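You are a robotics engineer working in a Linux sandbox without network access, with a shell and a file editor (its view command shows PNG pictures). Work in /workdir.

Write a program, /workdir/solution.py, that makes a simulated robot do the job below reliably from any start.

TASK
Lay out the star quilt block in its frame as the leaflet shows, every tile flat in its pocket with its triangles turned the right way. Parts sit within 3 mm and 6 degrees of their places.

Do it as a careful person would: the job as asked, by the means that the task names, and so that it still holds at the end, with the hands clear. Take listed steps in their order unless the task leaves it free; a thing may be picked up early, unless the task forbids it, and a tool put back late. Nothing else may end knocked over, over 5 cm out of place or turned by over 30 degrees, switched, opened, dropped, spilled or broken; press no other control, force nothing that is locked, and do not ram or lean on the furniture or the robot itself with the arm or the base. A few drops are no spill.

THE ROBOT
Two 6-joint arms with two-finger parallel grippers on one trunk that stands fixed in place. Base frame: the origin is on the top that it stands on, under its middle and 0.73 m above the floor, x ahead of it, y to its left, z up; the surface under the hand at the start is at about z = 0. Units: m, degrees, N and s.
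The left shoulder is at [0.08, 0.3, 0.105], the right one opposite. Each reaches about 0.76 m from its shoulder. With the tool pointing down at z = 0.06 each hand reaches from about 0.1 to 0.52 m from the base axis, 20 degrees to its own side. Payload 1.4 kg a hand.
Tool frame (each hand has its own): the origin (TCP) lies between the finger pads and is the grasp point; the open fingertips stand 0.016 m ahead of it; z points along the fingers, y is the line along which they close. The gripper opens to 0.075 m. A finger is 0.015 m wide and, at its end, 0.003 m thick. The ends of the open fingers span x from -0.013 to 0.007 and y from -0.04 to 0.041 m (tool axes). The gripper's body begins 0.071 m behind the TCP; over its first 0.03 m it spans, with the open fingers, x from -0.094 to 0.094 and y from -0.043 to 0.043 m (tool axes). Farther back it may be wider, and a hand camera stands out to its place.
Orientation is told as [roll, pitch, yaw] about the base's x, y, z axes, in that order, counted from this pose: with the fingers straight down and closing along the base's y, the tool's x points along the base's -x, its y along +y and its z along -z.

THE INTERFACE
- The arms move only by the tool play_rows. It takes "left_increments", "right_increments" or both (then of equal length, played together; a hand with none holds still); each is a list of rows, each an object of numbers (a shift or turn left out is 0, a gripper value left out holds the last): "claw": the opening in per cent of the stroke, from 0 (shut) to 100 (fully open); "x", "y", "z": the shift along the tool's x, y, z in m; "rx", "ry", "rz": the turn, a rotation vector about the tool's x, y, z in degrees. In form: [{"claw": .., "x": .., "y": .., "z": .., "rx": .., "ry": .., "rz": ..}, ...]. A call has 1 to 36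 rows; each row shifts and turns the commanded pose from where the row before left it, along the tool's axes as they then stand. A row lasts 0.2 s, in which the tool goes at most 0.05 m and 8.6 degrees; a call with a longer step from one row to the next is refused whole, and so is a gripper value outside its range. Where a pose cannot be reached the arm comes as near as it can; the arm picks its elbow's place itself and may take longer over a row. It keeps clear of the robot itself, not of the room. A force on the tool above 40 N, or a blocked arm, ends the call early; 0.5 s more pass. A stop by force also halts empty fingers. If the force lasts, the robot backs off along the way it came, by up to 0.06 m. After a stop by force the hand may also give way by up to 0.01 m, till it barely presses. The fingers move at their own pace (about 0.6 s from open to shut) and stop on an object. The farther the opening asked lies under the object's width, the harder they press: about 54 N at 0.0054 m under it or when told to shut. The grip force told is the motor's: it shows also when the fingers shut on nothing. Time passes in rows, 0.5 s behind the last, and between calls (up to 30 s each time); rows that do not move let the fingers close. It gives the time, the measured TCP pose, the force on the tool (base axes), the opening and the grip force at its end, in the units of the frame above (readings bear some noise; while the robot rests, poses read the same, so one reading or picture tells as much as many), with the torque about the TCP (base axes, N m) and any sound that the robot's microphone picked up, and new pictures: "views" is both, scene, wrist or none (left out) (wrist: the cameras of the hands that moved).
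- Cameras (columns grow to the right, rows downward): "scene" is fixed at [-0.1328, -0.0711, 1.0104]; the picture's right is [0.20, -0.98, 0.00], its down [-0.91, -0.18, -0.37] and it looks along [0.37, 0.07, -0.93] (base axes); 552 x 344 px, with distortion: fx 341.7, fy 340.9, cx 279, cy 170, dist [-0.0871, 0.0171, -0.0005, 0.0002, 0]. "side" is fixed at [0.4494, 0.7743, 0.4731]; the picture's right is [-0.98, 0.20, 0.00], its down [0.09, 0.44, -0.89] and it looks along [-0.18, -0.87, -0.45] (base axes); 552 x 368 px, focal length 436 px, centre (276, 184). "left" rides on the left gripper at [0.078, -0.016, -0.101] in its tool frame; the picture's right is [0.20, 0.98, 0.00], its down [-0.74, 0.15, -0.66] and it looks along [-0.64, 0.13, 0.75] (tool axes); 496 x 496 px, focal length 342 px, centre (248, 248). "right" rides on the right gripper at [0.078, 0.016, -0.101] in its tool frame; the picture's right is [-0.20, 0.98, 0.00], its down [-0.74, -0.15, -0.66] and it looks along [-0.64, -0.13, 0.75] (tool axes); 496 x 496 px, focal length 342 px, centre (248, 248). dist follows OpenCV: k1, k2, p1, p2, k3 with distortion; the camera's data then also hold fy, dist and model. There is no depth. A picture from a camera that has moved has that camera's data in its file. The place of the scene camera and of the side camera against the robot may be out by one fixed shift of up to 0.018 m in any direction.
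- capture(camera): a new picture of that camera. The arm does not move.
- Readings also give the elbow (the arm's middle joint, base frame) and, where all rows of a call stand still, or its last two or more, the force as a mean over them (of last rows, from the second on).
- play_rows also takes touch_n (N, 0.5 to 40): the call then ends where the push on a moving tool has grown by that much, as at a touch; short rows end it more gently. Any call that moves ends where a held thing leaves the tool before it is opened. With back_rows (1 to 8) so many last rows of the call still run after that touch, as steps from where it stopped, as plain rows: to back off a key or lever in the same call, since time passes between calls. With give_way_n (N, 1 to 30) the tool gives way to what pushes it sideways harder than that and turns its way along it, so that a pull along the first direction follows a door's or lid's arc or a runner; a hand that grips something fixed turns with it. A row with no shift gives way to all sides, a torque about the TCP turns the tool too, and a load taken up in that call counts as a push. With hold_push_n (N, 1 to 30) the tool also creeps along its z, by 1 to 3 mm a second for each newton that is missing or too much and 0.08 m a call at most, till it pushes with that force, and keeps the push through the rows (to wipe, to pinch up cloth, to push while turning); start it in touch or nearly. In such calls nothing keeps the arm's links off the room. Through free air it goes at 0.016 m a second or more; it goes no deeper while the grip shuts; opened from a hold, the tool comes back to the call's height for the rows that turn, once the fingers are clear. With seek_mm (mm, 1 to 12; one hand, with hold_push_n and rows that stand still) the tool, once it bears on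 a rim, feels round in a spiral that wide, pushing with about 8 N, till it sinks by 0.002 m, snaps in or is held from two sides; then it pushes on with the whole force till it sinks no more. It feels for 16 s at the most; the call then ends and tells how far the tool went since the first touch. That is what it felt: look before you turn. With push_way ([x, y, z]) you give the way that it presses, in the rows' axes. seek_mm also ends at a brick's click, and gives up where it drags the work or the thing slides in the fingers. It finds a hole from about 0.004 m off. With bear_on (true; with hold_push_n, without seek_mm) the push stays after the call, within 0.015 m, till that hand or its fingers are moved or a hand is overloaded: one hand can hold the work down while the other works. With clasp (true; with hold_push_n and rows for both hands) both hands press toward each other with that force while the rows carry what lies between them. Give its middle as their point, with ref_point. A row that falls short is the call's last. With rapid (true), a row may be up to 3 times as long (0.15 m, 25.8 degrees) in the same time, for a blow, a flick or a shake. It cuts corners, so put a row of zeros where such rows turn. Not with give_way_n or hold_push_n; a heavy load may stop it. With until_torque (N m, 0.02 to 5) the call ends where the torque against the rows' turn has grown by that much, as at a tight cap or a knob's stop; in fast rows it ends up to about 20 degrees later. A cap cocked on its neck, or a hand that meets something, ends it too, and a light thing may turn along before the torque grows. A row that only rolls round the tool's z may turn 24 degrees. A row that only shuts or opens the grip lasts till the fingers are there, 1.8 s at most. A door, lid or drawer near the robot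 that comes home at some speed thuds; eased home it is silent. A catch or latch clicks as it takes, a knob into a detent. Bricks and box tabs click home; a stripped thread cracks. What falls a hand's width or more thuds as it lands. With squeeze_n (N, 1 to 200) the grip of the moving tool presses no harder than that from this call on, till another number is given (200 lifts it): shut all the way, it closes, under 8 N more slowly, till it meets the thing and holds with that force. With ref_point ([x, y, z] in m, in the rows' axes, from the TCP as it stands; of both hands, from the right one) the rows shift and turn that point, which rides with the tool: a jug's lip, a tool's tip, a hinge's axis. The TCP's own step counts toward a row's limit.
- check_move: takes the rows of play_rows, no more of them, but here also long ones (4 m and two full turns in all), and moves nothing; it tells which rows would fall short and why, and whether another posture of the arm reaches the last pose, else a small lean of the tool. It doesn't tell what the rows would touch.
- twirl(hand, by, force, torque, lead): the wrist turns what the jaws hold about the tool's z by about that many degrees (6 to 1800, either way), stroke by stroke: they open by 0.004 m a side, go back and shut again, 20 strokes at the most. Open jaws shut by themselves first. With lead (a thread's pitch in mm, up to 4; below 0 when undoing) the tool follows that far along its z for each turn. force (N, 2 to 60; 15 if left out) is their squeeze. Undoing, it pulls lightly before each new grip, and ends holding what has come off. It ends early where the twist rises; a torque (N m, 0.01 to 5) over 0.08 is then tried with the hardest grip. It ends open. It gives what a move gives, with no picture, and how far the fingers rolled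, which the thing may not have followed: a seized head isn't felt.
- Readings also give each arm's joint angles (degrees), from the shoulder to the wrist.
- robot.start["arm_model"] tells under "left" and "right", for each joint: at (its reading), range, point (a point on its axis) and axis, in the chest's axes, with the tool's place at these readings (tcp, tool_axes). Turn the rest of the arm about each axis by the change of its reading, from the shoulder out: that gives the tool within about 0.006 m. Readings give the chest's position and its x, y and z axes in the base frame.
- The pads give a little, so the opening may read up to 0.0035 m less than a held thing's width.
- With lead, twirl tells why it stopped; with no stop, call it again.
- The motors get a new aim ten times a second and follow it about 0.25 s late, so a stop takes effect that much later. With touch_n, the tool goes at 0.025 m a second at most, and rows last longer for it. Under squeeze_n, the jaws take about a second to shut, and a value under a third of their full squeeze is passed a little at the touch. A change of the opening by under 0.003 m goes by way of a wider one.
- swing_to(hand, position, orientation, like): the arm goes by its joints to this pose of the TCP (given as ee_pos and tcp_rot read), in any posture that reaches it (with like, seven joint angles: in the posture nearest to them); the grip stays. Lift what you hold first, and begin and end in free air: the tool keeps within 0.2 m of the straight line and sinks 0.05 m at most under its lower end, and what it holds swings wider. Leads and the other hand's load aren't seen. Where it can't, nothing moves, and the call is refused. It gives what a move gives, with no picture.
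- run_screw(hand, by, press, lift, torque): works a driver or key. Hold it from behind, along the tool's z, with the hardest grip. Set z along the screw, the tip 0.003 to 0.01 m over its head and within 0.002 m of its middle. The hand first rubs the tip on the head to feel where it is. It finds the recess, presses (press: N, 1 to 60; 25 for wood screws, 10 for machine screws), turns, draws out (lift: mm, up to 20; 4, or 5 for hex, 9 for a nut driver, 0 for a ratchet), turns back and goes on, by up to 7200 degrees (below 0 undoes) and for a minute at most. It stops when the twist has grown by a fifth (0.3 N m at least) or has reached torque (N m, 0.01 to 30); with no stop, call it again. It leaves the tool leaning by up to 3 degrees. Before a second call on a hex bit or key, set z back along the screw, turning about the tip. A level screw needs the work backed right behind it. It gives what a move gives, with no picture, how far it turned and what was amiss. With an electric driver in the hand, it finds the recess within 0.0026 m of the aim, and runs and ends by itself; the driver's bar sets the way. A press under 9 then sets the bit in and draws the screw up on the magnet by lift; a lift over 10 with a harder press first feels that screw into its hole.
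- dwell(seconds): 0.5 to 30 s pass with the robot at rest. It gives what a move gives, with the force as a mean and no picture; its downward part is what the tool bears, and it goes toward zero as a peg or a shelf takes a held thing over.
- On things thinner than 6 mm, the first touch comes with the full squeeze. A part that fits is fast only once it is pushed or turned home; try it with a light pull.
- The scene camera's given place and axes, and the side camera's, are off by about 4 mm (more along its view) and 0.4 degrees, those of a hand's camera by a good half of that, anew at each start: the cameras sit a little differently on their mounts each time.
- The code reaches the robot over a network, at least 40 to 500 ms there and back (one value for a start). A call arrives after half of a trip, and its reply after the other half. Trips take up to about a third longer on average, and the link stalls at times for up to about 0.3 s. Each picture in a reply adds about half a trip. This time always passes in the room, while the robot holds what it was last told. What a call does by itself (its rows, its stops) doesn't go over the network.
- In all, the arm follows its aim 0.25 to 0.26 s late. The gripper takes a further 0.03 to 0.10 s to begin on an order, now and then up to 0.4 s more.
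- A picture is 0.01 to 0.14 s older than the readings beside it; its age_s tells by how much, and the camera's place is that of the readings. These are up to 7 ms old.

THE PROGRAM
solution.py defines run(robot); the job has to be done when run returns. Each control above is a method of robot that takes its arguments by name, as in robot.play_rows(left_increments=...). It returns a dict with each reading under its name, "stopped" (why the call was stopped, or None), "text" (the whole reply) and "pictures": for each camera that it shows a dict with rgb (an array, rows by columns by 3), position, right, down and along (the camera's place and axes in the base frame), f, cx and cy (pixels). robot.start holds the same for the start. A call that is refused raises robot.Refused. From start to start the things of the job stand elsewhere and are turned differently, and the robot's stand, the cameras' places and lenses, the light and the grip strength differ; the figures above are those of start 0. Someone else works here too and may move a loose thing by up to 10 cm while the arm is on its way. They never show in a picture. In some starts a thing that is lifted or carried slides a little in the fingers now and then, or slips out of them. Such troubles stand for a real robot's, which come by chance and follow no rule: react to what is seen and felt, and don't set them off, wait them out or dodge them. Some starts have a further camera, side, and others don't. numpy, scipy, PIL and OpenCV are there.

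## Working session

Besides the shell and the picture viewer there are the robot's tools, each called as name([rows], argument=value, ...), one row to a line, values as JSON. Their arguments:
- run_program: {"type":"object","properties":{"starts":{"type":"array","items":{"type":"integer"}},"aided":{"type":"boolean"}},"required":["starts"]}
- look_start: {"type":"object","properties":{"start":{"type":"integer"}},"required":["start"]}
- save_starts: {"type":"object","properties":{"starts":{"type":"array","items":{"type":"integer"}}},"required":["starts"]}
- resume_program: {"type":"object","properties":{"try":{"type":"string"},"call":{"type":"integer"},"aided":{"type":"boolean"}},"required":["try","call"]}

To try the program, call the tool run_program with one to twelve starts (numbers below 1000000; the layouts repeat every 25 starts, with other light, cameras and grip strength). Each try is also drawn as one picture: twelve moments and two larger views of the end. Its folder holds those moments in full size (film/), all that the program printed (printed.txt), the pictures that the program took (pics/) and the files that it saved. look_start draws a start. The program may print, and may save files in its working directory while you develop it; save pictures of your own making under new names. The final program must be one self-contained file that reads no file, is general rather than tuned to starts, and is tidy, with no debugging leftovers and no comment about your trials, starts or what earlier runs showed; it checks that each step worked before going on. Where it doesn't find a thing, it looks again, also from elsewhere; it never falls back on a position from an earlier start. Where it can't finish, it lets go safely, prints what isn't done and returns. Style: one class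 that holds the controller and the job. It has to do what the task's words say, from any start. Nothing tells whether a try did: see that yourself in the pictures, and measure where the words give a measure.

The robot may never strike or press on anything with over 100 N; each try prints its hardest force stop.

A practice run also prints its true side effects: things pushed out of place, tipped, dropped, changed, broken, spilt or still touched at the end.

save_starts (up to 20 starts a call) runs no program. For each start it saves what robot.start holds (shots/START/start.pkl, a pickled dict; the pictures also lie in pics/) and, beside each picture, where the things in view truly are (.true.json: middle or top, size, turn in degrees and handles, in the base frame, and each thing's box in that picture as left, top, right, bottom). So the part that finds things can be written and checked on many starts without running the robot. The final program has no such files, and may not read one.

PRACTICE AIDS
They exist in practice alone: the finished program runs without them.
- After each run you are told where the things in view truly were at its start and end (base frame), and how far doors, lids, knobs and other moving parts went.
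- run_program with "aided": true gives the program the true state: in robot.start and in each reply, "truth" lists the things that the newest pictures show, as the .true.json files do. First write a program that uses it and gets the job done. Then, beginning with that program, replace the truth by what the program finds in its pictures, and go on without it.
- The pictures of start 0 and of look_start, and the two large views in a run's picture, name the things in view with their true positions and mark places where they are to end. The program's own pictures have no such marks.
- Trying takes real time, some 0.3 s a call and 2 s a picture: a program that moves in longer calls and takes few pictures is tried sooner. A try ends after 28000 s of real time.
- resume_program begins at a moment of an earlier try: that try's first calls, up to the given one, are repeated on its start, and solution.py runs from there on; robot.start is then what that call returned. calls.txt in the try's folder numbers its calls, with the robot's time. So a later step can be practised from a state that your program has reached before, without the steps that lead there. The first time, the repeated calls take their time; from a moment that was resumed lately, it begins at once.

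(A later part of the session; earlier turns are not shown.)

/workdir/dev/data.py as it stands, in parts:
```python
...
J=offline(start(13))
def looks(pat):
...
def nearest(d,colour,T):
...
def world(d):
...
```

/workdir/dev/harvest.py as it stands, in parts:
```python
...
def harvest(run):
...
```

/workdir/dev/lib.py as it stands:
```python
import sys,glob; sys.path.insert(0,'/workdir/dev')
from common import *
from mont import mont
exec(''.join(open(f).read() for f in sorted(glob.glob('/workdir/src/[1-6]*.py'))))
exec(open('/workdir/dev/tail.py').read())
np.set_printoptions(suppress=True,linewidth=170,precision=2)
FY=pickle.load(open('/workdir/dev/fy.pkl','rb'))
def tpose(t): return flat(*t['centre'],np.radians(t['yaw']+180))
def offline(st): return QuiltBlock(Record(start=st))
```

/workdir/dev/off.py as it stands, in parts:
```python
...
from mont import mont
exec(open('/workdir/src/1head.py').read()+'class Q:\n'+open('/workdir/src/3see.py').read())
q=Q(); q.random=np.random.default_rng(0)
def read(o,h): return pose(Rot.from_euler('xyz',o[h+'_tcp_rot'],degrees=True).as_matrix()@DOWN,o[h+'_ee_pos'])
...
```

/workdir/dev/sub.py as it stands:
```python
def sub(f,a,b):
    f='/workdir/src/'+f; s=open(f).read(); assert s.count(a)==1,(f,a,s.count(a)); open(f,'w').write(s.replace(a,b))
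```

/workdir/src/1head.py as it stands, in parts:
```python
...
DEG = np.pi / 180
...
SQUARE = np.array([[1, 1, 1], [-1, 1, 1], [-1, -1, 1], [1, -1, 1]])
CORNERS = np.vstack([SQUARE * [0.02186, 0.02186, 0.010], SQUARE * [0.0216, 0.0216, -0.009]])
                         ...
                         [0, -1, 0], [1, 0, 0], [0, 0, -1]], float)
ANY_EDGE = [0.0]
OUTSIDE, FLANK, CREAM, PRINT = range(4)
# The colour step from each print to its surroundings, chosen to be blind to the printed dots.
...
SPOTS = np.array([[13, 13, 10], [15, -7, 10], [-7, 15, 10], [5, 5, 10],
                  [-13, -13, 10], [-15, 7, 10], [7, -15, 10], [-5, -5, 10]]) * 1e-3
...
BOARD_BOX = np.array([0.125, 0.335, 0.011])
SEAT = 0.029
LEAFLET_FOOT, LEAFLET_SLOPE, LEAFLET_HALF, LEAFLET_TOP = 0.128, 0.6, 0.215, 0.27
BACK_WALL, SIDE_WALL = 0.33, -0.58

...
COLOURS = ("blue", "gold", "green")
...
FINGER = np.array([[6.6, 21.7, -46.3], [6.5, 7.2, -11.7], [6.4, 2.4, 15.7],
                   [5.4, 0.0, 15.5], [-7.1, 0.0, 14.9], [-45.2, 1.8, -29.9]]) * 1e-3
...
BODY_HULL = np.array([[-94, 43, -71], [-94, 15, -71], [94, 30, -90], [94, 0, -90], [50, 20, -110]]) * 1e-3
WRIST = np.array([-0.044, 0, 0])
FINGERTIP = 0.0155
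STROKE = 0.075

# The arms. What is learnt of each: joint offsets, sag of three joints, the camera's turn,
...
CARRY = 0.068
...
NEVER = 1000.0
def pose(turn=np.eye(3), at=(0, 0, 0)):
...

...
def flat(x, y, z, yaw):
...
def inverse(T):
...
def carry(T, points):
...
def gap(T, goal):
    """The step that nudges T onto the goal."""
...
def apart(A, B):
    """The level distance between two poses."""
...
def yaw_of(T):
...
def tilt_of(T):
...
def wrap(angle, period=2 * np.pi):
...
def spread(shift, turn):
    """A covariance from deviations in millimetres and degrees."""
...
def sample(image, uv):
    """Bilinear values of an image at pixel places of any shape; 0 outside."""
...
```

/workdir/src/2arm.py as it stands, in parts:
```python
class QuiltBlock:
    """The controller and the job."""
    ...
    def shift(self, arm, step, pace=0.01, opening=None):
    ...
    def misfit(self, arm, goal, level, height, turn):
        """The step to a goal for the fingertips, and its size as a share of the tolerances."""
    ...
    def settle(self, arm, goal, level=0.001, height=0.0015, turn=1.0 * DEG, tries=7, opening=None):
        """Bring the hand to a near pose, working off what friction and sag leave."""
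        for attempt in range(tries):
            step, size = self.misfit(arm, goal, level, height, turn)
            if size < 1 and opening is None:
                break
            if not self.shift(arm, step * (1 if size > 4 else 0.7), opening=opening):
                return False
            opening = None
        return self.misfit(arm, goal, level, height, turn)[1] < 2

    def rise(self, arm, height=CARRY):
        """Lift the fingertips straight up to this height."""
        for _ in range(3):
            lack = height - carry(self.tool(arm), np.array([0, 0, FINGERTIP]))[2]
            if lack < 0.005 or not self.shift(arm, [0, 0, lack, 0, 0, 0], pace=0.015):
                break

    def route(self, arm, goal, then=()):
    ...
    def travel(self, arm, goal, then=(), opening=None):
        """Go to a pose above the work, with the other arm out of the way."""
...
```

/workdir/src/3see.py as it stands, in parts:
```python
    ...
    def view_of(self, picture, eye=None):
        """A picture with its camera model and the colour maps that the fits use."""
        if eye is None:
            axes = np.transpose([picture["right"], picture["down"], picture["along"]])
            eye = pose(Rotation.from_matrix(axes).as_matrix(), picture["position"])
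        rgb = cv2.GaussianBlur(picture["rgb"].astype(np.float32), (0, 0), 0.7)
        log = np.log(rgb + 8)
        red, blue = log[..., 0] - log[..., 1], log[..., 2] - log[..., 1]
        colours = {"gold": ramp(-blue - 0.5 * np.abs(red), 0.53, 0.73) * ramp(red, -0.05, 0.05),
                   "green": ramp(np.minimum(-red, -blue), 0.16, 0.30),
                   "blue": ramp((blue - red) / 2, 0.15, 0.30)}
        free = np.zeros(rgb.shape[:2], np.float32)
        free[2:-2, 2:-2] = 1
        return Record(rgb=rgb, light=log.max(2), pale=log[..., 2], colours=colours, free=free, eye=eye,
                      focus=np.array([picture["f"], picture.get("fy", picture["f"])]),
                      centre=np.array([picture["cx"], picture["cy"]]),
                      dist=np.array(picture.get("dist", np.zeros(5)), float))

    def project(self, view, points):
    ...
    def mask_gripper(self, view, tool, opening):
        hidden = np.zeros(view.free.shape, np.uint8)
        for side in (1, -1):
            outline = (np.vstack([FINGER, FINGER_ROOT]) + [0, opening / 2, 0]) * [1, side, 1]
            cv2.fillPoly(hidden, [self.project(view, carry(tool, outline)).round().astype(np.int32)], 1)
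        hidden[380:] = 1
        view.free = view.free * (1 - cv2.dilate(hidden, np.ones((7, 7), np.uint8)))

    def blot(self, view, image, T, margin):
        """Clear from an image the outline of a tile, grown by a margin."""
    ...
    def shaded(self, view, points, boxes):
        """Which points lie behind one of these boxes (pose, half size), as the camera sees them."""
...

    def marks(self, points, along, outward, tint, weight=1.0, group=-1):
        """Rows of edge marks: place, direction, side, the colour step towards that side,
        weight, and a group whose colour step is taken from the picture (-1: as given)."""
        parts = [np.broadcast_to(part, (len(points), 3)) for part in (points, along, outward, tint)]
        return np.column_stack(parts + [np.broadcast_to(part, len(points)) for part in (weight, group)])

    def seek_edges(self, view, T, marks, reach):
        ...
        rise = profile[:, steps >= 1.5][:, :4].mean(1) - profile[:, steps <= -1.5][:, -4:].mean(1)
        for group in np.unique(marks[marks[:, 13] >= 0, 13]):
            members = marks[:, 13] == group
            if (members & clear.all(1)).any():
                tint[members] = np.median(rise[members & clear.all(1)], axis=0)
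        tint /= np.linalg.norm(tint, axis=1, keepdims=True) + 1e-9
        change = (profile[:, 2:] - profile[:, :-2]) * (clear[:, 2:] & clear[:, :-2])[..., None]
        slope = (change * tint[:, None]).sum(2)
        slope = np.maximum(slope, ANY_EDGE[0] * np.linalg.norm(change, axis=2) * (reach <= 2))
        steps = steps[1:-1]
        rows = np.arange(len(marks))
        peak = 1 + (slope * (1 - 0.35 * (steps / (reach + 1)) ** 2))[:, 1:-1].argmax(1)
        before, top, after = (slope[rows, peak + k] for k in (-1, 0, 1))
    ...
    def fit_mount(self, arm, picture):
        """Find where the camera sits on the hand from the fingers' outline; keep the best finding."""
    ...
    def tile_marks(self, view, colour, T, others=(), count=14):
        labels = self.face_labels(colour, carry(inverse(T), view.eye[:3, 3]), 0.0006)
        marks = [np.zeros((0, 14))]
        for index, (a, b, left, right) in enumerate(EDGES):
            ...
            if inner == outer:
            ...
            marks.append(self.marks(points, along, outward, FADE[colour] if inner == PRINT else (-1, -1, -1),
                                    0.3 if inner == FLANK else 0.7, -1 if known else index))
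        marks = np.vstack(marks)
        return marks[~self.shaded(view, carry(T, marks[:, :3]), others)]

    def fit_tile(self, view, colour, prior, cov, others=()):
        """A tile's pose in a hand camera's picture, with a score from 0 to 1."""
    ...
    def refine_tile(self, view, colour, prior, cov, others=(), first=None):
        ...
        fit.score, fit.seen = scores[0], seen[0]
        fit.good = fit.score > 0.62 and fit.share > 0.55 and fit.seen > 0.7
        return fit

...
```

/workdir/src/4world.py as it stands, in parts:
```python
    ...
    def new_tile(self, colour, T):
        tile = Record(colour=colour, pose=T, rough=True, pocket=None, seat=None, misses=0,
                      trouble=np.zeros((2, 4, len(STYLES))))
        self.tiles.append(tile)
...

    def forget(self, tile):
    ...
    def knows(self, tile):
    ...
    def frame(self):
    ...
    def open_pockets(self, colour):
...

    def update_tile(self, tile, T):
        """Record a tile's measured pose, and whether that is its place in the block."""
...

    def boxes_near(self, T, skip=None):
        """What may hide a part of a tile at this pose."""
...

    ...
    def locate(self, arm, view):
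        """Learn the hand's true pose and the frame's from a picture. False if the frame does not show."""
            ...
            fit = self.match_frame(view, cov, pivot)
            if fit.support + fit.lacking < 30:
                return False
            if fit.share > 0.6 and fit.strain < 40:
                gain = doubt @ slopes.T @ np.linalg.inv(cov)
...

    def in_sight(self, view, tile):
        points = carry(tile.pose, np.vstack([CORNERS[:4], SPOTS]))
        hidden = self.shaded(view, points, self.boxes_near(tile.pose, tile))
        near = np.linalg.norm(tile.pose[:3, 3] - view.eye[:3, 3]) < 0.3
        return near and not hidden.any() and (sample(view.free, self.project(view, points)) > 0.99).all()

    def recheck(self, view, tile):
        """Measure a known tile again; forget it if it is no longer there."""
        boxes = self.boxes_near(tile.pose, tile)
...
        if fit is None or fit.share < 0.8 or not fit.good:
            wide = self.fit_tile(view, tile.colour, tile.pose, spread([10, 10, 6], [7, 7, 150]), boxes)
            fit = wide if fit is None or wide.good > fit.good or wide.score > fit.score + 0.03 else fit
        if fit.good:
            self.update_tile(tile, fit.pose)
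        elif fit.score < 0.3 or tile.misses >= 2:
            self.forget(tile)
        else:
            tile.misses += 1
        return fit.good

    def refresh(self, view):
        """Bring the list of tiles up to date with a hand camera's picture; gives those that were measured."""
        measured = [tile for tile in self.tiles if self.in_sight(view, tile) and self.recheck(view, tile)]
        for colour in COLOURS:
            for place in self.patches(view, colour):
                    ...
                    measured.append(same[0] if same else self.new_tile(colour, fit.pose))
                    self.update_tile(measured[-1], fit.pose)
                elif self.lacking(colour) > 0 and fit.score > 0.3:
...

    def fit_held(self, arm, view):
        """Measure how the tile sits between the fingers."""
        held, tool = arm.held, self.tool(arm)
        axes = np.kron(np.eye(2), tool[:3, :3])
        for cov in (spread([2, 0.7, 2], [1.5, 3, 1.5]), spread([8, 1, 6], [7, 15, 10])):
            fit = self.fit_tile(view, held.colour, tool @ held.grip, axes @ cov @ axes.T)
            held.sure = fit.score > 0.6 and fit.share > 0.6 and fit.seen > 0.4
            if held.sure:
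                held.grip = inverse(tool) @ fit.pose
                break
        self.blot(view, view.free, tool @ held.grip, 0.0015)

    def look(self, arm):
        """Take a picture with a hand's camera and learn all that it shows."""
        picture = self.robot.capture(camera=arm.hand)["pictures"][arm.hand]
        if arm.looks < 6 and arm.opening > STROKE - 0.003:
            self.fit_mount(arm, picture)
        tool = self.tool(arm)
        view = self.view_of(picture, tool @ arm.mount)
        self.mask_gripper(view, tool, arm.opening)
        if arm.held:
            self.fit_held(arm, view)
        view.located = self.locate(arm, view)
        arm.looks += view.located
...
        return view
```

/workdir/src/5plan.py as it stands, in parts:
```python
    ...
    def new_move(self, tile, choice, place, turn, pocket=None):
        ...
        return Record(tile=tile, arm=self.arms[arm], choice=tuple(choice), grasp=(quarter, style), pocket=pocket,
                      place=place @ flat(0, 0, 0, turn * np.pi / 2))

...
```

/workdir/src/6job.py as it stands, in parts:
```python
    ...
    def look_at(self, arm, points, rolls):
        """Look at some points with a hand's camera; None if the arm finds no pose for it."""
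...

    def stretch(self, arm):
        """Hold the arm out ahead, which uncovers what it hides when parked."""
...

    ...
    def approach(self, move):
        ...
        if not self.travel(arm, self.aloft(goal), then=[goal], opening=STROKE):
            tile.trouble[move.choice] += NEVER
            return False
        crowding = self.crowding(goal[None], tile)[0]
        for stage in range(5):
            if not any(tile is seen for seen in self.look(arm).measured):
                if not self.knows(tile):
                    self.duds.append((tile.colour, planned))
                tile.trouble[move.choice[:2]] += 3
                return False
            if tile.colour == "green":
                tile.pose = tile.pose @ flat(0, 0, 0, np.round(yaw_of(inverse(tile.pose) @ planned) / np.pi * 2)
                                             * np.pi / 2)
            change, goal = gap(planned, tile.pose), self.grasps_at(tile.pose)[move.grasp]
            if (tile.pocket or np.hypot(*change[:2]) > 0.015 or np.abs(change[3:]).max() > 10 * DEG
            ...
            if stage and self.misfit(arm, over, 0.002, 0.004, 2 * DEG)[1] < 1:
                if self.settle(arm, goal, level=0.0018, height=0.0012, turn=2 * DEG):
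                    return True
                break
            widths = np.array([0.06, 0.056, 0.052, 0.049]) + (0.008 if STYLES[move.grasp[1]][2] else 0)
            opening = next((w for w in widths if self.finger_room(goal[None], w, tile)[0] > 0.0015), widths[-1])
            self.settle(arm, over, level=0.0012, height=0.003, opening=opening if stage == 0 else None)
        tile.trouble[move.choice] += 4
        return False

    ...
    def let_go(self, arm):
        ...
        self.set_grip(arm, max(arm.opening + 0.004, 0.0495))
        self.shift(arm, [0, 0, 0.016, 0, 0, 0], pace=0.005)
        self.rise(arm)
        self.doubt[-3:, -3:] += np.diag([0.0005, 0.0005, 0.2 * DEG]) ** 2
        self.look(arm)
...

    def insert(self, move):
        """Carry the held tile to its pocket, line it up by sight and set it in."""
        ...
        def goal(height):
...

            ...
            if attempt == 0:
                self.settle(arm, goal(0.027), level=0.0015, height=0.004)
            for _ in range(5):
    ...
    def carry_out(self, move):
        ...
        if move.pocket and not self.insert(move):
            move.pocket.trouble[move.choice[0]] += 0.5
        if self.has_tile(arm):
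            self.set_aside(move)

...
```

View /workdir/view/a.png

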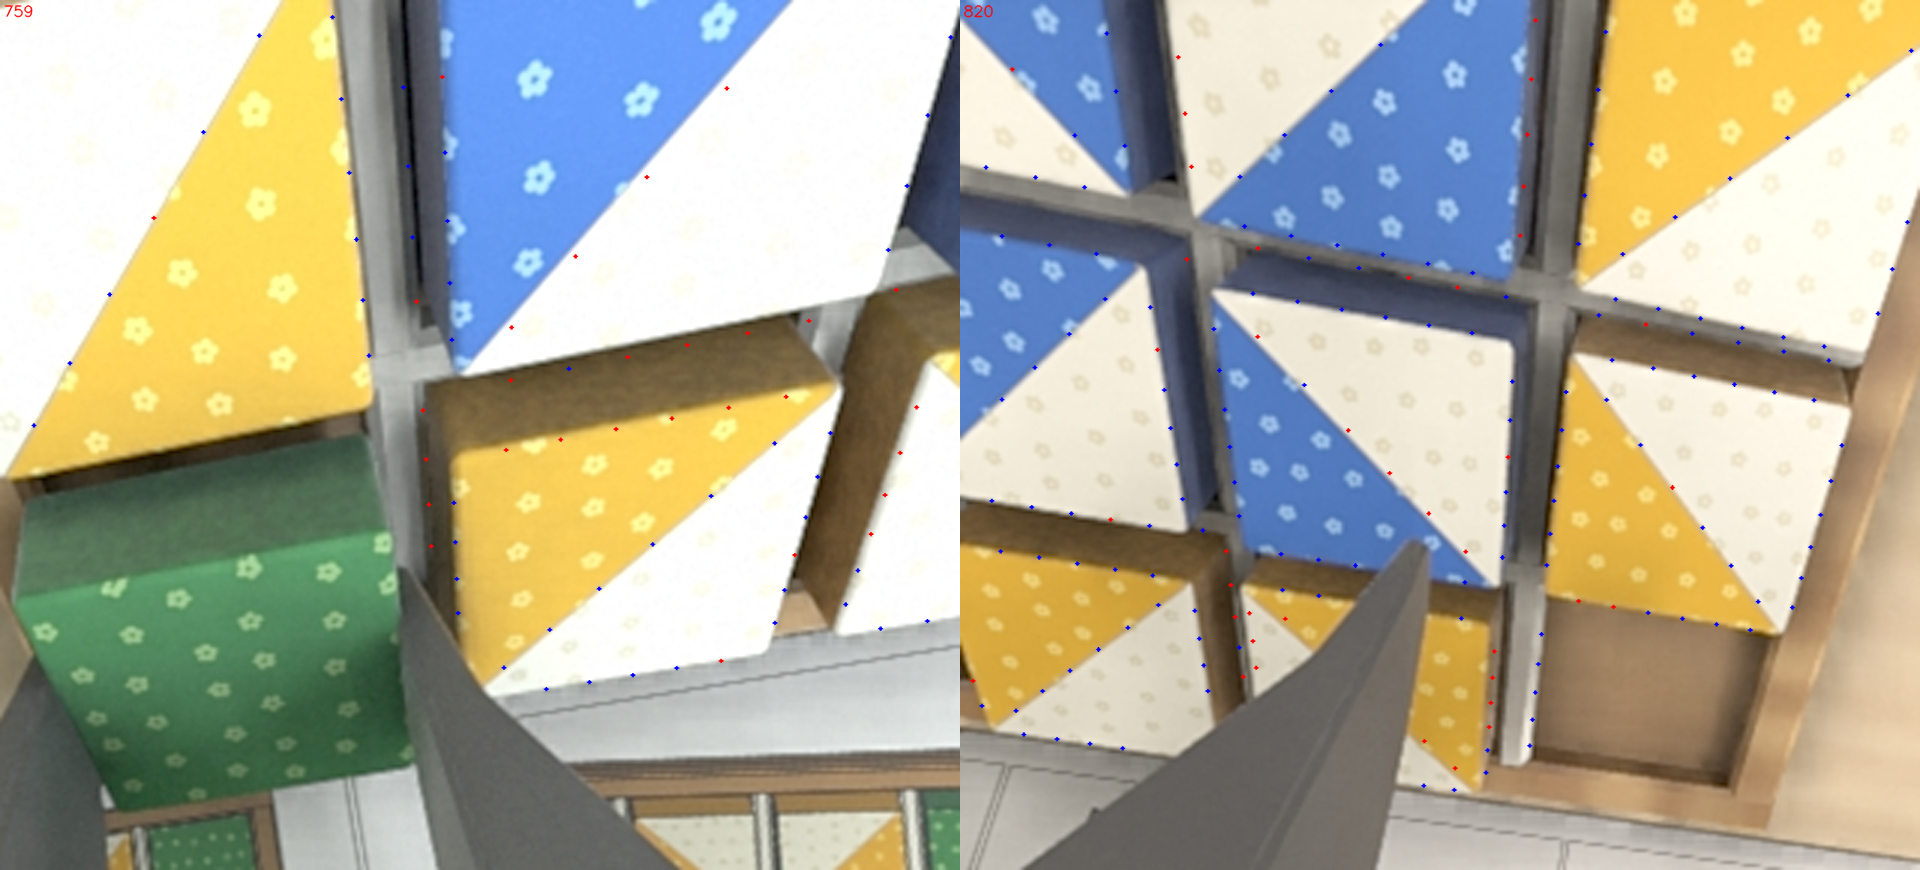

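```bash
cd /workdir; python - <<'E'
import sys; sys.path.insert(0,'dev')
from sub import sub
sub('1head.py','ANY_EDGE = [0.0]\n','')
sub('3see.py','''    def marks(self, points, along, outward, tint, weight=1.0, group=-1):
        """Rows of edge marks: place, direction, side, the colour step towards that side,
        weight, and a group whose colour step is taken from the picture (-1: as given)."""
        parts = [np.broadcast_to(part, (len(points), 3)) for part in (points, along, outward, tint)]
        return np.column_stack(parts + [np.broadcast_to(part, len(points)) for part in (weight, group)])
''','''    def marks(self, points, along, outward, tint, weight=1.0, group=-1, lenience=0.0):
        """Rows of edge marks: place, direction, side, the colour step towards that side, weight, a group
        whose colour step is taken from the picture (-1: as given), and how much any other near edge counts."""
        parts = [np.broadcast_to(part, (len(points), 3)) for part in (points, along, outward, tint)]
        return np.column_stack(parts + [np.broadcast_to(part, len(points)) for part in (weight, group, lenience)])
''')
sub('3see.py','''        slope = np.maximum(slope, ANY_EDGE[0] * np.linalg.norm(change, axis=2) * (reach <= 2))
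''','''        if reach <= 2:
            slope = np.maximum(slope, marks[:, 14:] * np.linalg.norm(change, axis=2))
''')
sub('3see.py',"marks = [np.zeros((0, 14))]","marks = [np.zeros((0, 15))]")
sub('3see.py',"""-1 if known else index))
        marks = np.vstack(marks)
        return marks[~self.shaded(view, carry(T, marks[:, :3]), others)]
""","""-1 if known else index, 0.7))
        marks = np.vstack(marks)
        if view.jaws is not None:
            into = inverse(view.jaws) @ T
            points, outward = carry(into, marks[:, :3]), marks[:, 6:9] @ into[1, :3]
            pressed = (np.abs(outward) > 0.9) & (points[:, 0] < FINGER[:, 0].max()) & (marks[:, 2] > 0.009)
            marks[pressed, :3] -= PAD_GIVE * marks[pressed, 6:9]
        return marks[~self.shaded(view, carry(T, marks[:, :3]), others)]
""")
sub('1head.py',"FINGERTIP = 0.0155\n","FINGERTIP = 0.0155\nPAD_GIVE = 0.0004\n")
sub('3see.py',"free=free, eye=eye,\n","free=free, eye=eye, jaws=None,\n")
sub('3see.py',"        hidden[380:] = 1\n","")
sub('3see.py',"""        fit.good = fit.score > 0.62 and fit.share > 0.55 and fit.seen > 0.7
""","""        fit.merit = fit.score + fit.share
        fit.good = fit.score > 0.55 and fit.share > 0.6 and fit.merit > 1.25 and fit.seen > 0.65
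""")
sub('3see.py',"""        free[2:-2, 2:-2] = 1
""","""        free[2:BODY_ROW, 2:-2], free[-2:] = 1, 0
""")
sub('1head.py',"WRIST = np.array","BODY_ROW = 377\nWRIST = np.array")

s=open('src/4world.py').read()
a=s.index("    def update_tile"); b=s.index("    def boxes_near")
s=s[:a]+'''    def update_tile(self, view, tile, fit):
        """Record a tile's measured pose, and whether that is its place in the block."""
        T = fit.pose
        if apart(tile.pose, T) > 0.015:
            tile.trouble[:] = 0
        tile.pose = flat(*T[:3, 3], yaw_of(T)) if tilt_of(T) < 3.5 * DEG else T
        tile.rough, tile.misses, tile.pocket = False, 0, None
        for pocket in self.open_pockets(tile.colour):
            off = inverse(self.frame() @ pocket.seat) @ T
            turn = wrap(yaw_of(off), np.pi / 2 if tile.colour == "green" else 2 * np.pi)
            if view.located and np.abs(off[:3, 3]).max() < 0.008 and abs(turn) < 5 * DEG and tilt_of(off) < 4 * DEG:
                self.test_seat(view, tile, pocket, 0.9 * fit.share)

    def test_seat(self, view, tile, pocket, share):
        """Count the tile as placed if a tile that lies flat in this pocket explains such a share of its edges."""
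        seat = self.frame() @ pocket.seat
        fit = self.refine_tile(view, tile.colour, seat, spread([0.4, 0.4, 0.15], [0.1, 0.1, 0.7]),
                               self.boxes_near(seat, tile))
        off = inverse(seat) @ fit.pose
        if fit.good and fit.share > share and np.abs(off[:3, 3]).max() < 0.002 and tilt_of(off) < 1.5 * DEG:
            play = np.clip(np.r_[off[:2, 3], yaw_of(off)], -PLAY, PLAY)
            weight = (0.15 / np.linalg.norm(seat[:3, 3] - view.eye[:3, 3])) ** 4 * view.located
            tile.play = (tile.play * tile.weight + play * weight) / (tile.weight + weight)
            tile.weight = min(tile.weight + weight, 1.0)
            tile.pocket, tile.seat = pocket, pocket.seat @ flat(*tile.play[:2], 0, tile.play[2])
            tile.pose, tile.misses = self.frame() @ tile.seat, 0
            return True
        return False

'''+s[b:]
a=s.index("    def in_sight"); b=s.index("    def refresh")
s=s[:a]+'''    def in_sight(self, view, tile):
        points = carry(tile.pose, np.vstack([CORNERS[:4], SPOTS]))
        clear = sample(view.free, self.project(view, points)) > 0.99
        clear &= ~self.shaded(view, points, self.boxes_near(tile.pose, tile))
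        near = np.linalg.norm(tile.pose[:3, 3] - view.eye[:3, 3]) < (0.23 if tile.pocket else 0.3)
        return near and clear[:4].sum() >= 2 and clear[4:].all() and (view.located or not tile.pocket)

    def recheck(self, view, tile):
        """Measure a known tile again; forget it if it is no longer there."""
        if tile.pocket and self.test_seat(view, tile, tile.pocket, 0.7):
            return True
        boxes = self.boxes_near(tile.pose, tile)
        fit = None if tile.rough else self.refine_tile(view, tile.colour, tile.pose, spread([2, 2, 3], 4), boxes)
        if fit is None or fit.share < 0.8 or not fit.good:
            wide = self.fit_tile(view, tile.colour, tile.pose, spread([10, 10, 6], [7, 7, 150]), boxes)
            fit = wide if fit is None or wide.merit > fit.merit + 0.1 else fit
        if fit.good:
            self.update_tile(view, tile, fit)
        elif fit.score < 0.3 or tile.misses >= 2:
            self.forget(tile)
        else:
            tile.misses += 1
        return fit.good

'''+s[b:]
s=s.replace("self.update_tile(measured[-1], fit.pose)","self.update_tile(view, measured[-1], fit)")
a=s.index("    def fit_held"); b=len(s)
s=s[:a]+'''    def fit_held(self, arm, view):
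        """Measure how the tile sits between the fingers."""
        held, tool = arm.held, self.tool(arm)
        axes, boxes = np.kron(np.eye(2), tool[:3, :3]), self.boxes_near(tool)
        last = tool @ held.grip
        centred = tool @ pose(held.grip[:3, :3], held.grip[:3, 3] * [1, 0, 1])
        view.jaws = tool
        fit = self.refine_tile(view, held.colour, centred, axes @ spread([2, 0.6, 2], [1, 3, 1]) @ axes.T, boxes, last)
        for cov in (spread([2.5, 0.7, 2.5], [1.5, 3, 2]), spread([8, 1, 6], [7, 15, 10])):
            if fit.share < 0.75:
                wide = self.fit_tile(view, held.colour, centred, axes @ cov @ axes.T, boxes)
                fit = wide if wide.merit > fit.merit + 0.05 else fit
        view.jaws, held.sure = None, fit.score > 0.35 and fit.share > 0.6
        if held.sure:
            held.grip = inverse(tool) @ fit.pose
        self.blot(view, view.free, tool @ held.grip, 0.0015)

    def look(self, arm):
        """Take a picture with a hand's camera and learn all that it shows."""
        picture = self.robot.capture(camera=arm.hand)["pictures"][arm.hand]
        if arm.looks < 6 and arm.opening > STROKE - 0.003:
            self.fit_mount(arm, picture)
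        tool = self.tool(arm)
        view = self.view_of(picture, tool @ arm.mount)
        if arm.held:
            self.fit_held(arm, view)
        self.mask_gripper(view, tool, arm.opening)
        view.located = self.locate(arm, view)
        arm.looks += view.located
        view.measured = self.refresh(view) if arm.looks and self.scene_fix is not None else []
        return view
'''
s=s.replace("pocket=None, seat=None, misses=0,\n","pocket=None, seat=None, misses=0, play=0.0, weight=0.0,\n")
s=s.replace("            if fit.support + fit.lacking < 30:\n                return False\n            if fit.share > 0.6 and fit.strain < 40:",
            "            if fit.support + fit.lacking < (15 if cov[0, 0] + cov[1, 1] < 0.003 ** 2 else 40):\n                return False\n            if fit.share > 0.55 and fit.strain < 40:")
s=s.replace(" ** 4 * view.located\n"," ** 4\n")
open('src/4world.py','w').write(s)
sub('1head.py',"SEAT = 0.029\n","SEAT = 0.029\nPLAY = np.array([0.0008, 0.0008, 1.5 * DEG])\n")
E
grep -n "mask_gripper" -A8 src/3see.py | head -12
cd dev; cat > t27.py <<'E'
from data import *
E=[];bad=[]
for d in looks(sys.argv[1] if len(sys.argv)>1 else '009'):
    if d['grip'] is None or not d['located']: continue
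    world(d); tool=d['tool']; c=d['before']['colour']
    v=J.view_of(dict(d['pic'],rgb=cv2.imdecode(d['pic']['rgb'],1)),tool@d['mount'])
    arm=Record(held=Record(colour=c,grip=d['before']['grip'].copy())); J.tool=lambda a:tool
    fits=[]; old=QuiltBlock.refine_tile
    J.refine_tile=lambda *a:(fits.append(old(J,*a)),fits[-1])[1]
    J.fit_held(arm,v); T0=tool@arm.held.grip; f=max(fits,key=lambda f:-np.abs(f.pose-T0).sum())
    _,T,tilt=nearest(d,c,T0); e=tool[:3,:3].T@(T0[:3,3]-T[:3,3])*1000
    E.append(np.r_[e,wrap(yaw_of(T0)-yaw_of(T),np.pi/2)/DEG,COLOURS.index(c),f.share,f.score,len(fits),arm.held.sure])
    if np.abs(e).max()>2 or not arm.held.sure or len(fits)>2: print(d['run'],d['call'],E[-1])
E=np.array(E)
for k in range(3):
    m=E[:,4]==k; print(COLOURS[k],m.sum(),'mean',E[m,:4].mean(0),'sd',E[m,:4].std(0),'share',np.percentile(E[m,5],[0,10,50]),'score',np.percentile(E[m,6],[0,10,50]),E[m,7].mean())
E
python t27.py
```

```text
45:    def mask_gripper(self, view, tool, opening):
46-        hidden = np.zeros(view.free.shape, np.uint8)
47-        for side in (1, -1):
48-            outline = (np.vstack([FINGER, FINGER_ROOT]) + [0, opening / 2, 0]) * [1, side, 1]
49-            cv2.fillPoly(hidden, [self.project(view, carry(tool, outline)).round().astype(np.int32)], 1)
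50-        view.free = view.free * (1 - cv2.dilate(hidden, np.ones((7, 7), np.uint8)))
51-
52-    def blot(self, view, image, T, margin):
53-        """Clear from an image the outline of a tile, grown by a margin."""
--
158:            self.mask_gripper(view, np.eye(4), arm.opening)
159-            arm.window = view
009_start13 180 [ 1.01 -0.88 -1.58 -0.89  0.    0.75  0.94  3.    1.  ]
009_start13 386 [ 0.25  0.32 -0.94  1.09  1.    0.68  0.72  3.    1.  ]
009_start13 559 [-0.84  0.54  3.54 -0.21  1.    0.92  0.75  1.    1.  ]
009_start13 639 [-0.58 -0.17  0.84 -0.35  1.    0.72  0.71  3.    1.  ]
009_start13 645 [ 0.33  0.75  0.16 -0.31  1.    0.74  0.85  3.    1.  ]
009_start13 647 [ 0.2   0.51  0.15 -0.51  1.    0.68  0.86  3.    1.  ]
009_start13 795 [-0.87  2.08  1.38 -0.45  2.    0.9   0.98  1.    1.  ]
009_start13 849 [-0.46 -0.56  0.07 -0.42  2.    0.69  0.79  3.    1.  ]
009_start13 1014 [ 0.28  0.21  0.23 -0.71  2.    0.76  1.    3.    1.  ]
blue 20 mean [-0.12  0.01 -0.07 -0.13] sd [0.42 0.35 0.52 0.33] share [0.75 0.81 0.87] score [0.85 0.86 0.94] 1.1
gold 32 mean [-0.1   0.1   0.22  0.01] sd [0.5  0.42 0.79 0.37] share [0.68 0.74 0.85] score [0.59 0.65 0.75] 1.25
green 81 mean [-0.07  0.36  0.42 -0.06] sd [0.59 0.55 0.56 0.49] share [0.69 0.82 0.9 ] score [0.78 0.78 0.9 ] 1.0864197530864197
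```

```bash
cd /workdir; python - <<'E'
import sys; sys.path.insert(0,'dev')
from sub import sub
sub('2arm.py','''        """Bring the hand to a near pose, working off what friction and sag leave."""
        for attempt in range(tries):
''','''        """Bring the hand to a near pose, working off what friction and sag leave. False if it was held up."""
        for _ in range(tries):
''')
sub('2arm.py','''            opening = None
        return self.misfit(arm, goal, level, height, turn)[1] < 2
''','''            opening = None
        return True
''')
sub('2arm.py','''    def rise(self, arm, height=CARRY):
        """Lift the fingertips straight up to this height."""
        for _ in range(3):
            lack = height - carry(self.tool(arm), np.array([0, 0, FINGERTIP]))[2]
            if lack < 0.005 or not self.shift(arm, [0, 0, lack, 0, 0, 0], pace=0.015):
                break
''','''    def rise(self, arm, opening=None):
        """Lift the fingertips straight up to the height for travel."""
        for _ in range(3):
            lack = CARRY - carry(self.tool(arm), np.array([0, 0, FINGERTIP]))[2]
            if (lack < 0.005 and not opening) or not self.shift(arm, [0, 0, max(lack, 0), 0, 0, 0], 0.015, opening):
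                break
            opening = None
''')
sub('6job.py','''            tile.trouble[move.choice] += NEVER
            return False
''','''            tile.trouble[move.choice] += NEVER
            self.look_closer(arm, tile)
            return False
''')
sub('6job.py','''                if not self.knows(tile):
                    self.duds.append((tile.colour, planned))
                tile.trouble[move.choice[:2]] += 3
                return False
''','''                tile.trouble[move.choice[:2]] += 3
                self.look_closer(arm, tile)
                if not self.knows(tile):
                    self.duds.append((tile.colour, planned))
                return False
''')
sub('6job.py','''                if self.settle(arm, goal, level=0.0018, height=0.0012, turn=2 * DEG):
                    return True
                break
''','''                self.settle(arm, goal, level=0.0018, height=0.0015, turn=2 * DEG, tries=5)
                if self.misfit(arm, goal, 0.0035, 0.003, 4 * DEG)[1] < 1:
                    return True
                break
''')
sub('6job.py','''            self.settle(arm, over, level=0.0012, height=0.003, opening=opening if stage == 0 else None)
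''','''            if not self.settle(arm, over, level=0.0014, height=0.003, tries=5, opening=None if stage else opening):
                break
''')
sub('6job.py','''    def stretch(self, arm):''','''    def look_closer(self, arm, tile):
        """Give a tile whose place is only roughly known a look of its own."""
        if tile.rough and self.knows(tile):
            self.look_at(arm, carry(tile.pose, SQUARE * [0.05, 0.05, 0.01]), (-90, -45, 0, 45, 90))

    def stretch(self, arm):''')
sub('6job.py','''        self.shift(arm, [0, 0, 0.016, 0, 0, 0], pace=0.005)
        self.rise(arm)
''','''        self.shift(arm, [0, 0, 0.022 + max(0, gap(arm.aim, arm.read)[2]), 0, 0, 0], pace=0.006)
        self.rise(arm, opening=STROKE)
''')
sub('6job.py','''            move.pocket.trouble[move.choice[0]] += 0.5
''','''            move.pocket.trouble[move.choice[0]] += 0.3
            move.pocket.trouble[move.choice[0], (move.grasp[0] + move.turn) % 4] += 1
''')
sub('5plan.py','''                      place=place @ flat''','''                      turn=turn, place=place @ flat''')
sub('6job.py',"self.settle(arm, goal(0.027), level=0.0015, height=0.004)","self.settle(arm, goal(0.027), level=0.002, height=0.005, tries=3)")
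E
dev/build.sh dev
```

```text
1430 solution.py
```

run_program(starts=[0,1,3,15], aided=true)

```text
start 0: the program ran to its end; ended at 751 s after 673 calls; force stops 0; side effects: none; picture: runs/010_start0/film.png
truly, at the start (base frame, m): blue pinwheel tile middle [0.146, -0.163, 0.016], turned -140.0 degrees; blue pinwheel tile middle [0.302, -0.242, 0.021], turned -180.0 degrees; blue pinwheel tile middle [0.291, -0.377, 0.01], turned -32.0 degrees; blue pinwheel tile middle [0.364, 0.166, 0.021], turned 164.0 degrees; gold point tile middle [0.222, 0.242, 0.021], turned 0.0 degrees; gold point tile middle [0.382, -0.242, 0.021], turned 4.0 degrees; gold point tile middle [0.234, 0.152, 0.021], turned -99.0 degrees; gold point tile middle [0.302, -0.168, 0.021], turned 2.0 degrees; gold point tile middle [0.148, -0.294, 0.016], turned 125.0 degrees; gold point tile middle [0.222, -0.242, 0.021], turned -176.0 degrees; gold point tile middle [0.346, 0.326, 0.021], turned -77.0 degrees; gold point tile middle [0.297, 0.15, 0.021], turned -90.0 degrees; green square tile middle [0.477, 0.246, 0.01], turned 3.0 degrees; green square tile middle [0.382, -0.168, 0.021], turned 177.0 degrees; green square tile middle [0.302, 0.242, 0.021], turned -178.0 degrees; green square tile middle [0.222, 0.316, 0.021], turned -177.0 degrees
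truly, at the end (base frame, m): blue pinwheel tile middle [0.276, 0.026, 0.029], turned 180.0 degrees; blue pinwheel tile middle [0.275, -0.026, 0.029], turned -90.0 degrees; blue pinwheel tile middle [0.328, -0.027, 0.029], turned 0.0 degrees; blue pinwheel tile middle [0.327, 0.027, 0.029], turned 90.0 degrees; gold point tile middle [0.276, 0.08, 0.029], turned 0.0 degrees; gold point tile middle [0.327, 0.079, 0.029], turned 90.0 degrees; gold point tile middle [0.381, -0.025, 0.029], turned 0.0 degrees; gold point tile middle [0.223, -0.025, 0.029], turned 90.0 degrees; gold point tile middle [0.328, -0.078, 0.029], turned 180.0 degrees; gold point tile middle [0.275, -0.079, 0.029], turned -90.0 degrees; gold point tile middle [0.224, 0.027, 0.029], turned 180.0 degrees; gold point tile middle [0.381, 0.027, 0.029], turned -90.0 degrees; green square tile middle [0.223, -0.079, 0.029], turned 90.0 degrees; green square tile middle [0.38, -0.079, 0.029], turned -180.0 degrees; green square tile middle [0.223, 0.08, 0.029], turned 180.0 degrees; green square tile middle [0.381, 0.078, 0.029], turned 0.0 degrees
The star block is laid out.

start 1: the program ran to its end; ended at 557 s after 525 calls; force stops 0; side effects: none; picture: runs/010_start1/film.png
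truly, at the start (base frame, m): blue pinwheel tile middle [0.179, -0.36, 0.021], turned -175.0 degrees; blue pinwheel tile middle [0.259, -0.449, 0.021], turned -112.0 degrees; blue pinwheel tile middle [0.354, -0.534, 0.021], turned -146.0 degrees; blue pinwheel tile middle [0.381, 0.012, 0.021], turned -66.0 degrees; gold point tile middle [0.126, 0.048, 0.01], turned 132.0 degrees; gold point tile middle [0.382, -0.442, 0.021], turned 4.0 degrees; gold point tile middle [0.222, -0.032, 0.021], turned -93.0 degrees; gold point tile middle [0.302, -0.368, 0.021], turned 2.0 degrees; gold point tile middle [0.159, -0.566, 0.016], turned 93.0 degrees; gold point tile middle [0.16, -0.441, 0.018], turned -18.0 degrees; gold point tile middle [0.255, 0.139, 0.021], turned -41.0 degrees; gold point tile middle [0.302, -0.032, 0.021], turned -89.0 degrees; green square tile middle [0.392, 0.089, 0.021], turned -24.0 degrees; green square tile middle [0.382, -0.368, 0.021], turned 177.0 degrees; green square tile middle [0.302, 0.042, 0.021], turned -178.0 degrees; green square tile middle [0.163, 0.126, 0.019], turned 63.0 degrees
truly, at the end (base frame, m): blue pinwheel tile middle [0.275, -0.225, 0.029], turned -90.0 degrees; blue pinwheel tile middle [0.276, -0.174, 0.029], turned 179.0 degrees; blue pinwheel tile middle [0.328, -0.173, 0.029], turned 90.0 degrees; blue pinwheel tile middle [0.328, -0.225, 0.029], turned 0.0 degrees; gold point tile middle [0.276, -0.12, 0.029], turned -1.0 degrees; gold point tile middle [0.381, -0.227, 0.029], turned 0.0 degrees; gold point tile middle [0.275, -0.278, 0.029], turned -89.0 degrees; gold point tile middle [0.223, -0.225, 0.029], turned 90.0 degrees; gold point tile middle [0.224, -0.174, 0.029], turned 180.0 degrees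; gold point tile middle [0.328, -0.121, 0.029], turned 90.0 degrees; gold point tile middle [0.381, -0.174, 0.029], turned -90.0 degrees; gold point tile middle [0.329, -0.279, 0.029], turned 180.0 degrees; green square tile middle [0.223, -0.12, 0.029], turned 90.0 degrees; green square tile middle [0.381, -0.279, 0.029], turned 180.0 degrees; green square tile middle [0.381, -0.121, 0.029], turned 90.0 degrees; green square tile middle [0.224, -0.278, 0.029], turned 90.0 degrees
The star block is laid out.

start 3: the program ran to its end; ended at 554 s after 552 calls; force stops 0; side effects: none; picture: runs/010_start3/film.png
truly, at the start (base frame, m): blue pinwheel tile middle [0.144, -0.09, 0.016], turned 127.0 degrees; blue pinwheel tile middle [0.288, -0.131, 0.021], turned -85.0 degrees; blue pinwheel tile middle [0.302, -0.216, 0.021], turned -2.0 degrees; blue pinwheel tile middle [0.39, 0.278, 0.021], turned 54.0 degrees; gold point tile middle [0.195, 0.337, 0.021], turned -144.0 degrees; gold point tile middle [0.372, -0.181, 0.021], turned 86.0 degrees; gold point tile middle [0.222, 0.268, 0.021], turned -93.0 degrees; gold point tile middle [0.302, -0.068, 0.021], turned 2.0 degrees; gold point tile middle [0.26, -0.308, 0.01], turned 55.0 degrees; gold point tile middle [0.149, -0.181, 0.016], turned 123.0 degrees; gold point tile middle [0.335, 0.422, 0.021], turned 101.0 degrees; gold point tile middle [0.302, 0.268, 0.021], turned -89.0 degrees; green square tile middle [0.458, 0.36, 0.01], turned -175.0 degrees; green square tile middle [0.382, -0.068, 0.021], turned 177.0 degrees; green square tile middle [0.302, 0.342, 0.021], turned -178.0 degrees; green square tile middle [0.234, 0.431, 0.021], turned 120.0 degrees
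truly, at the end (base frame, m): blue pinwheel tile middle [0.276, 0.125, 0.029], turned 180.0 degrees; blue pinwheel tile middle [0.277, 0.072, 0.029], turned -90.0 degrees; blue pinwheel tile middle [0.328, 0.072, 0.029], turned 0.0 degrees; blue pinwheel tile middle [0.329, 0.125, 0.029], turned 90.0 degrees; gold point tile middle [0.224, 0.127, 0.029], turned 180.0 degrees; gold point tile middle [0.276, 0.02, 0.029], turned -90.0 degrees; gold point tile middle [0.328, 0.019, 0.029], turned 179.0 degrees; gold point tile middle [0.381, 0.073, 0.029], turned -1.0 degrees; gold point tile middle [0.224, 0.073, 0.029], turned 90.0 degrees; gold point tile middle [0.381, 0.125, 0.029], turned -91.0 degrees; gold point tile middle [0.278, 0.179, 0.029], turned 0.0 degrees; gold point tile middle [0.329, 0.177, 0.029], turned 89.0 degrees; green square tile middle [0.382, 0.177, 0.029], turned 0.0 degrees; green square tile middle [0.381, 0.019, 0.029], turned 180.0 degrees; green square tile middle [0.225, 0.178, 0.029], turned 0.0 degrees; green square tile middle [0.223, 0.021, 0.029], turned 0.0 degrees
The star block is laid out.

start 15: the program ran to its end; ended at 969 s after 723 calls; force stops 0; side effects: none; picture: runs/010_start15/film.png
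truly, at the start (base frame, m): blue pinwheel tile middle [0.156, -0.223, 0.017], turned -31.0 degrees; blue pinwheel tile middle [0.323, -0.285, 0.021], turned 92.0 degrees; blue pinwheel tile middle [0.34, -0.425, 0.01], turned 102.0 degrees; blue pinwheel tile middle [0.382, 0.118, 0.021], turned -91.0 degrees; gold point tile middle [0.222, 0.192, 0.021], turned 0.0 degrees; gold point tile middle [0.417, -0.301, 0.021], turned 179.0 degrees; gold point tile middle [0.222, 0.118, 0.021], turned -93.0 degrees; gold point tile middle [0.302, -0.218, 0.021], turned 2.0 degrees; gold point tile middle [0.15, -0.418, 0.01], turned -71.0 degrees; gold point tile middle [0.223, -0.333, 0.021], turned -132.0 degrees; gold point tile middle [0.278, 0.278, 0.021], turned 157.0 degrees; gold point tile middle [0.302, 0.118, 0.021], turned -89.0 degrees; green square tile middle [0.411, 0.215, 0.021], turned 146.0 degrees; green square tile middle [0.382, -0.218, 0.021], turned 177.0 degrees; green square tile middle [0.324, 0.201, 0.021], turned -155.0 degrees; green square tile middle [0.146, 0.252, 0.01], turned 11.0 degrees
truly, at the end (base frame, m): blue pinwheel tile middle [0.327, -0.077, 0.029], turned 0.0 degrees; blue pinwheel tile middle [0.328, -0.024, 0.029], turned 90.0 degrees; blue pinwheel tile middle [0.276, -0.024, 0.029], turned 180.0 degrees; blue pinwheel tile middle [0.275, -0.075, 0.029], turned -90.0 degrees; gold point tile middle [0.328, 0.03, 0.029], turned 90.0 degrees; gold point tile middle [0.277, 0.029, 0.029], turned 0.0 degrees; gold point tile middle [0.327, -0.128, 0.029], turned 180.0 degrees; gold point tile middle [0.223, -0.075, 0.029], turned 90.0 degrees; gold point tile middle [0.381, -0.077, 0.029], turned -1.0 degrees; gold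 point tile middle [0.276, -0.129, 0.029], turned -90.0 degrees; gold point tile middle [0.223, -0.023, 0.029], turned 179.0 degrees; gold point tile middle [0.38, -0.025, 0.029], turned -90.0 degrees; green square tile middle [0.223, -0.128, 0.029], turned -91.0 degrees; green square tile middle [0.381, -0.129, 0.029], turned 180.0 degrees; green square tile middle [0.382, 0.029, 0.029], turned 179.0 degrees; green square tile middle [0.223, 0.03, 0.029], turned -91.0 degrees
The star block is laid out.
```

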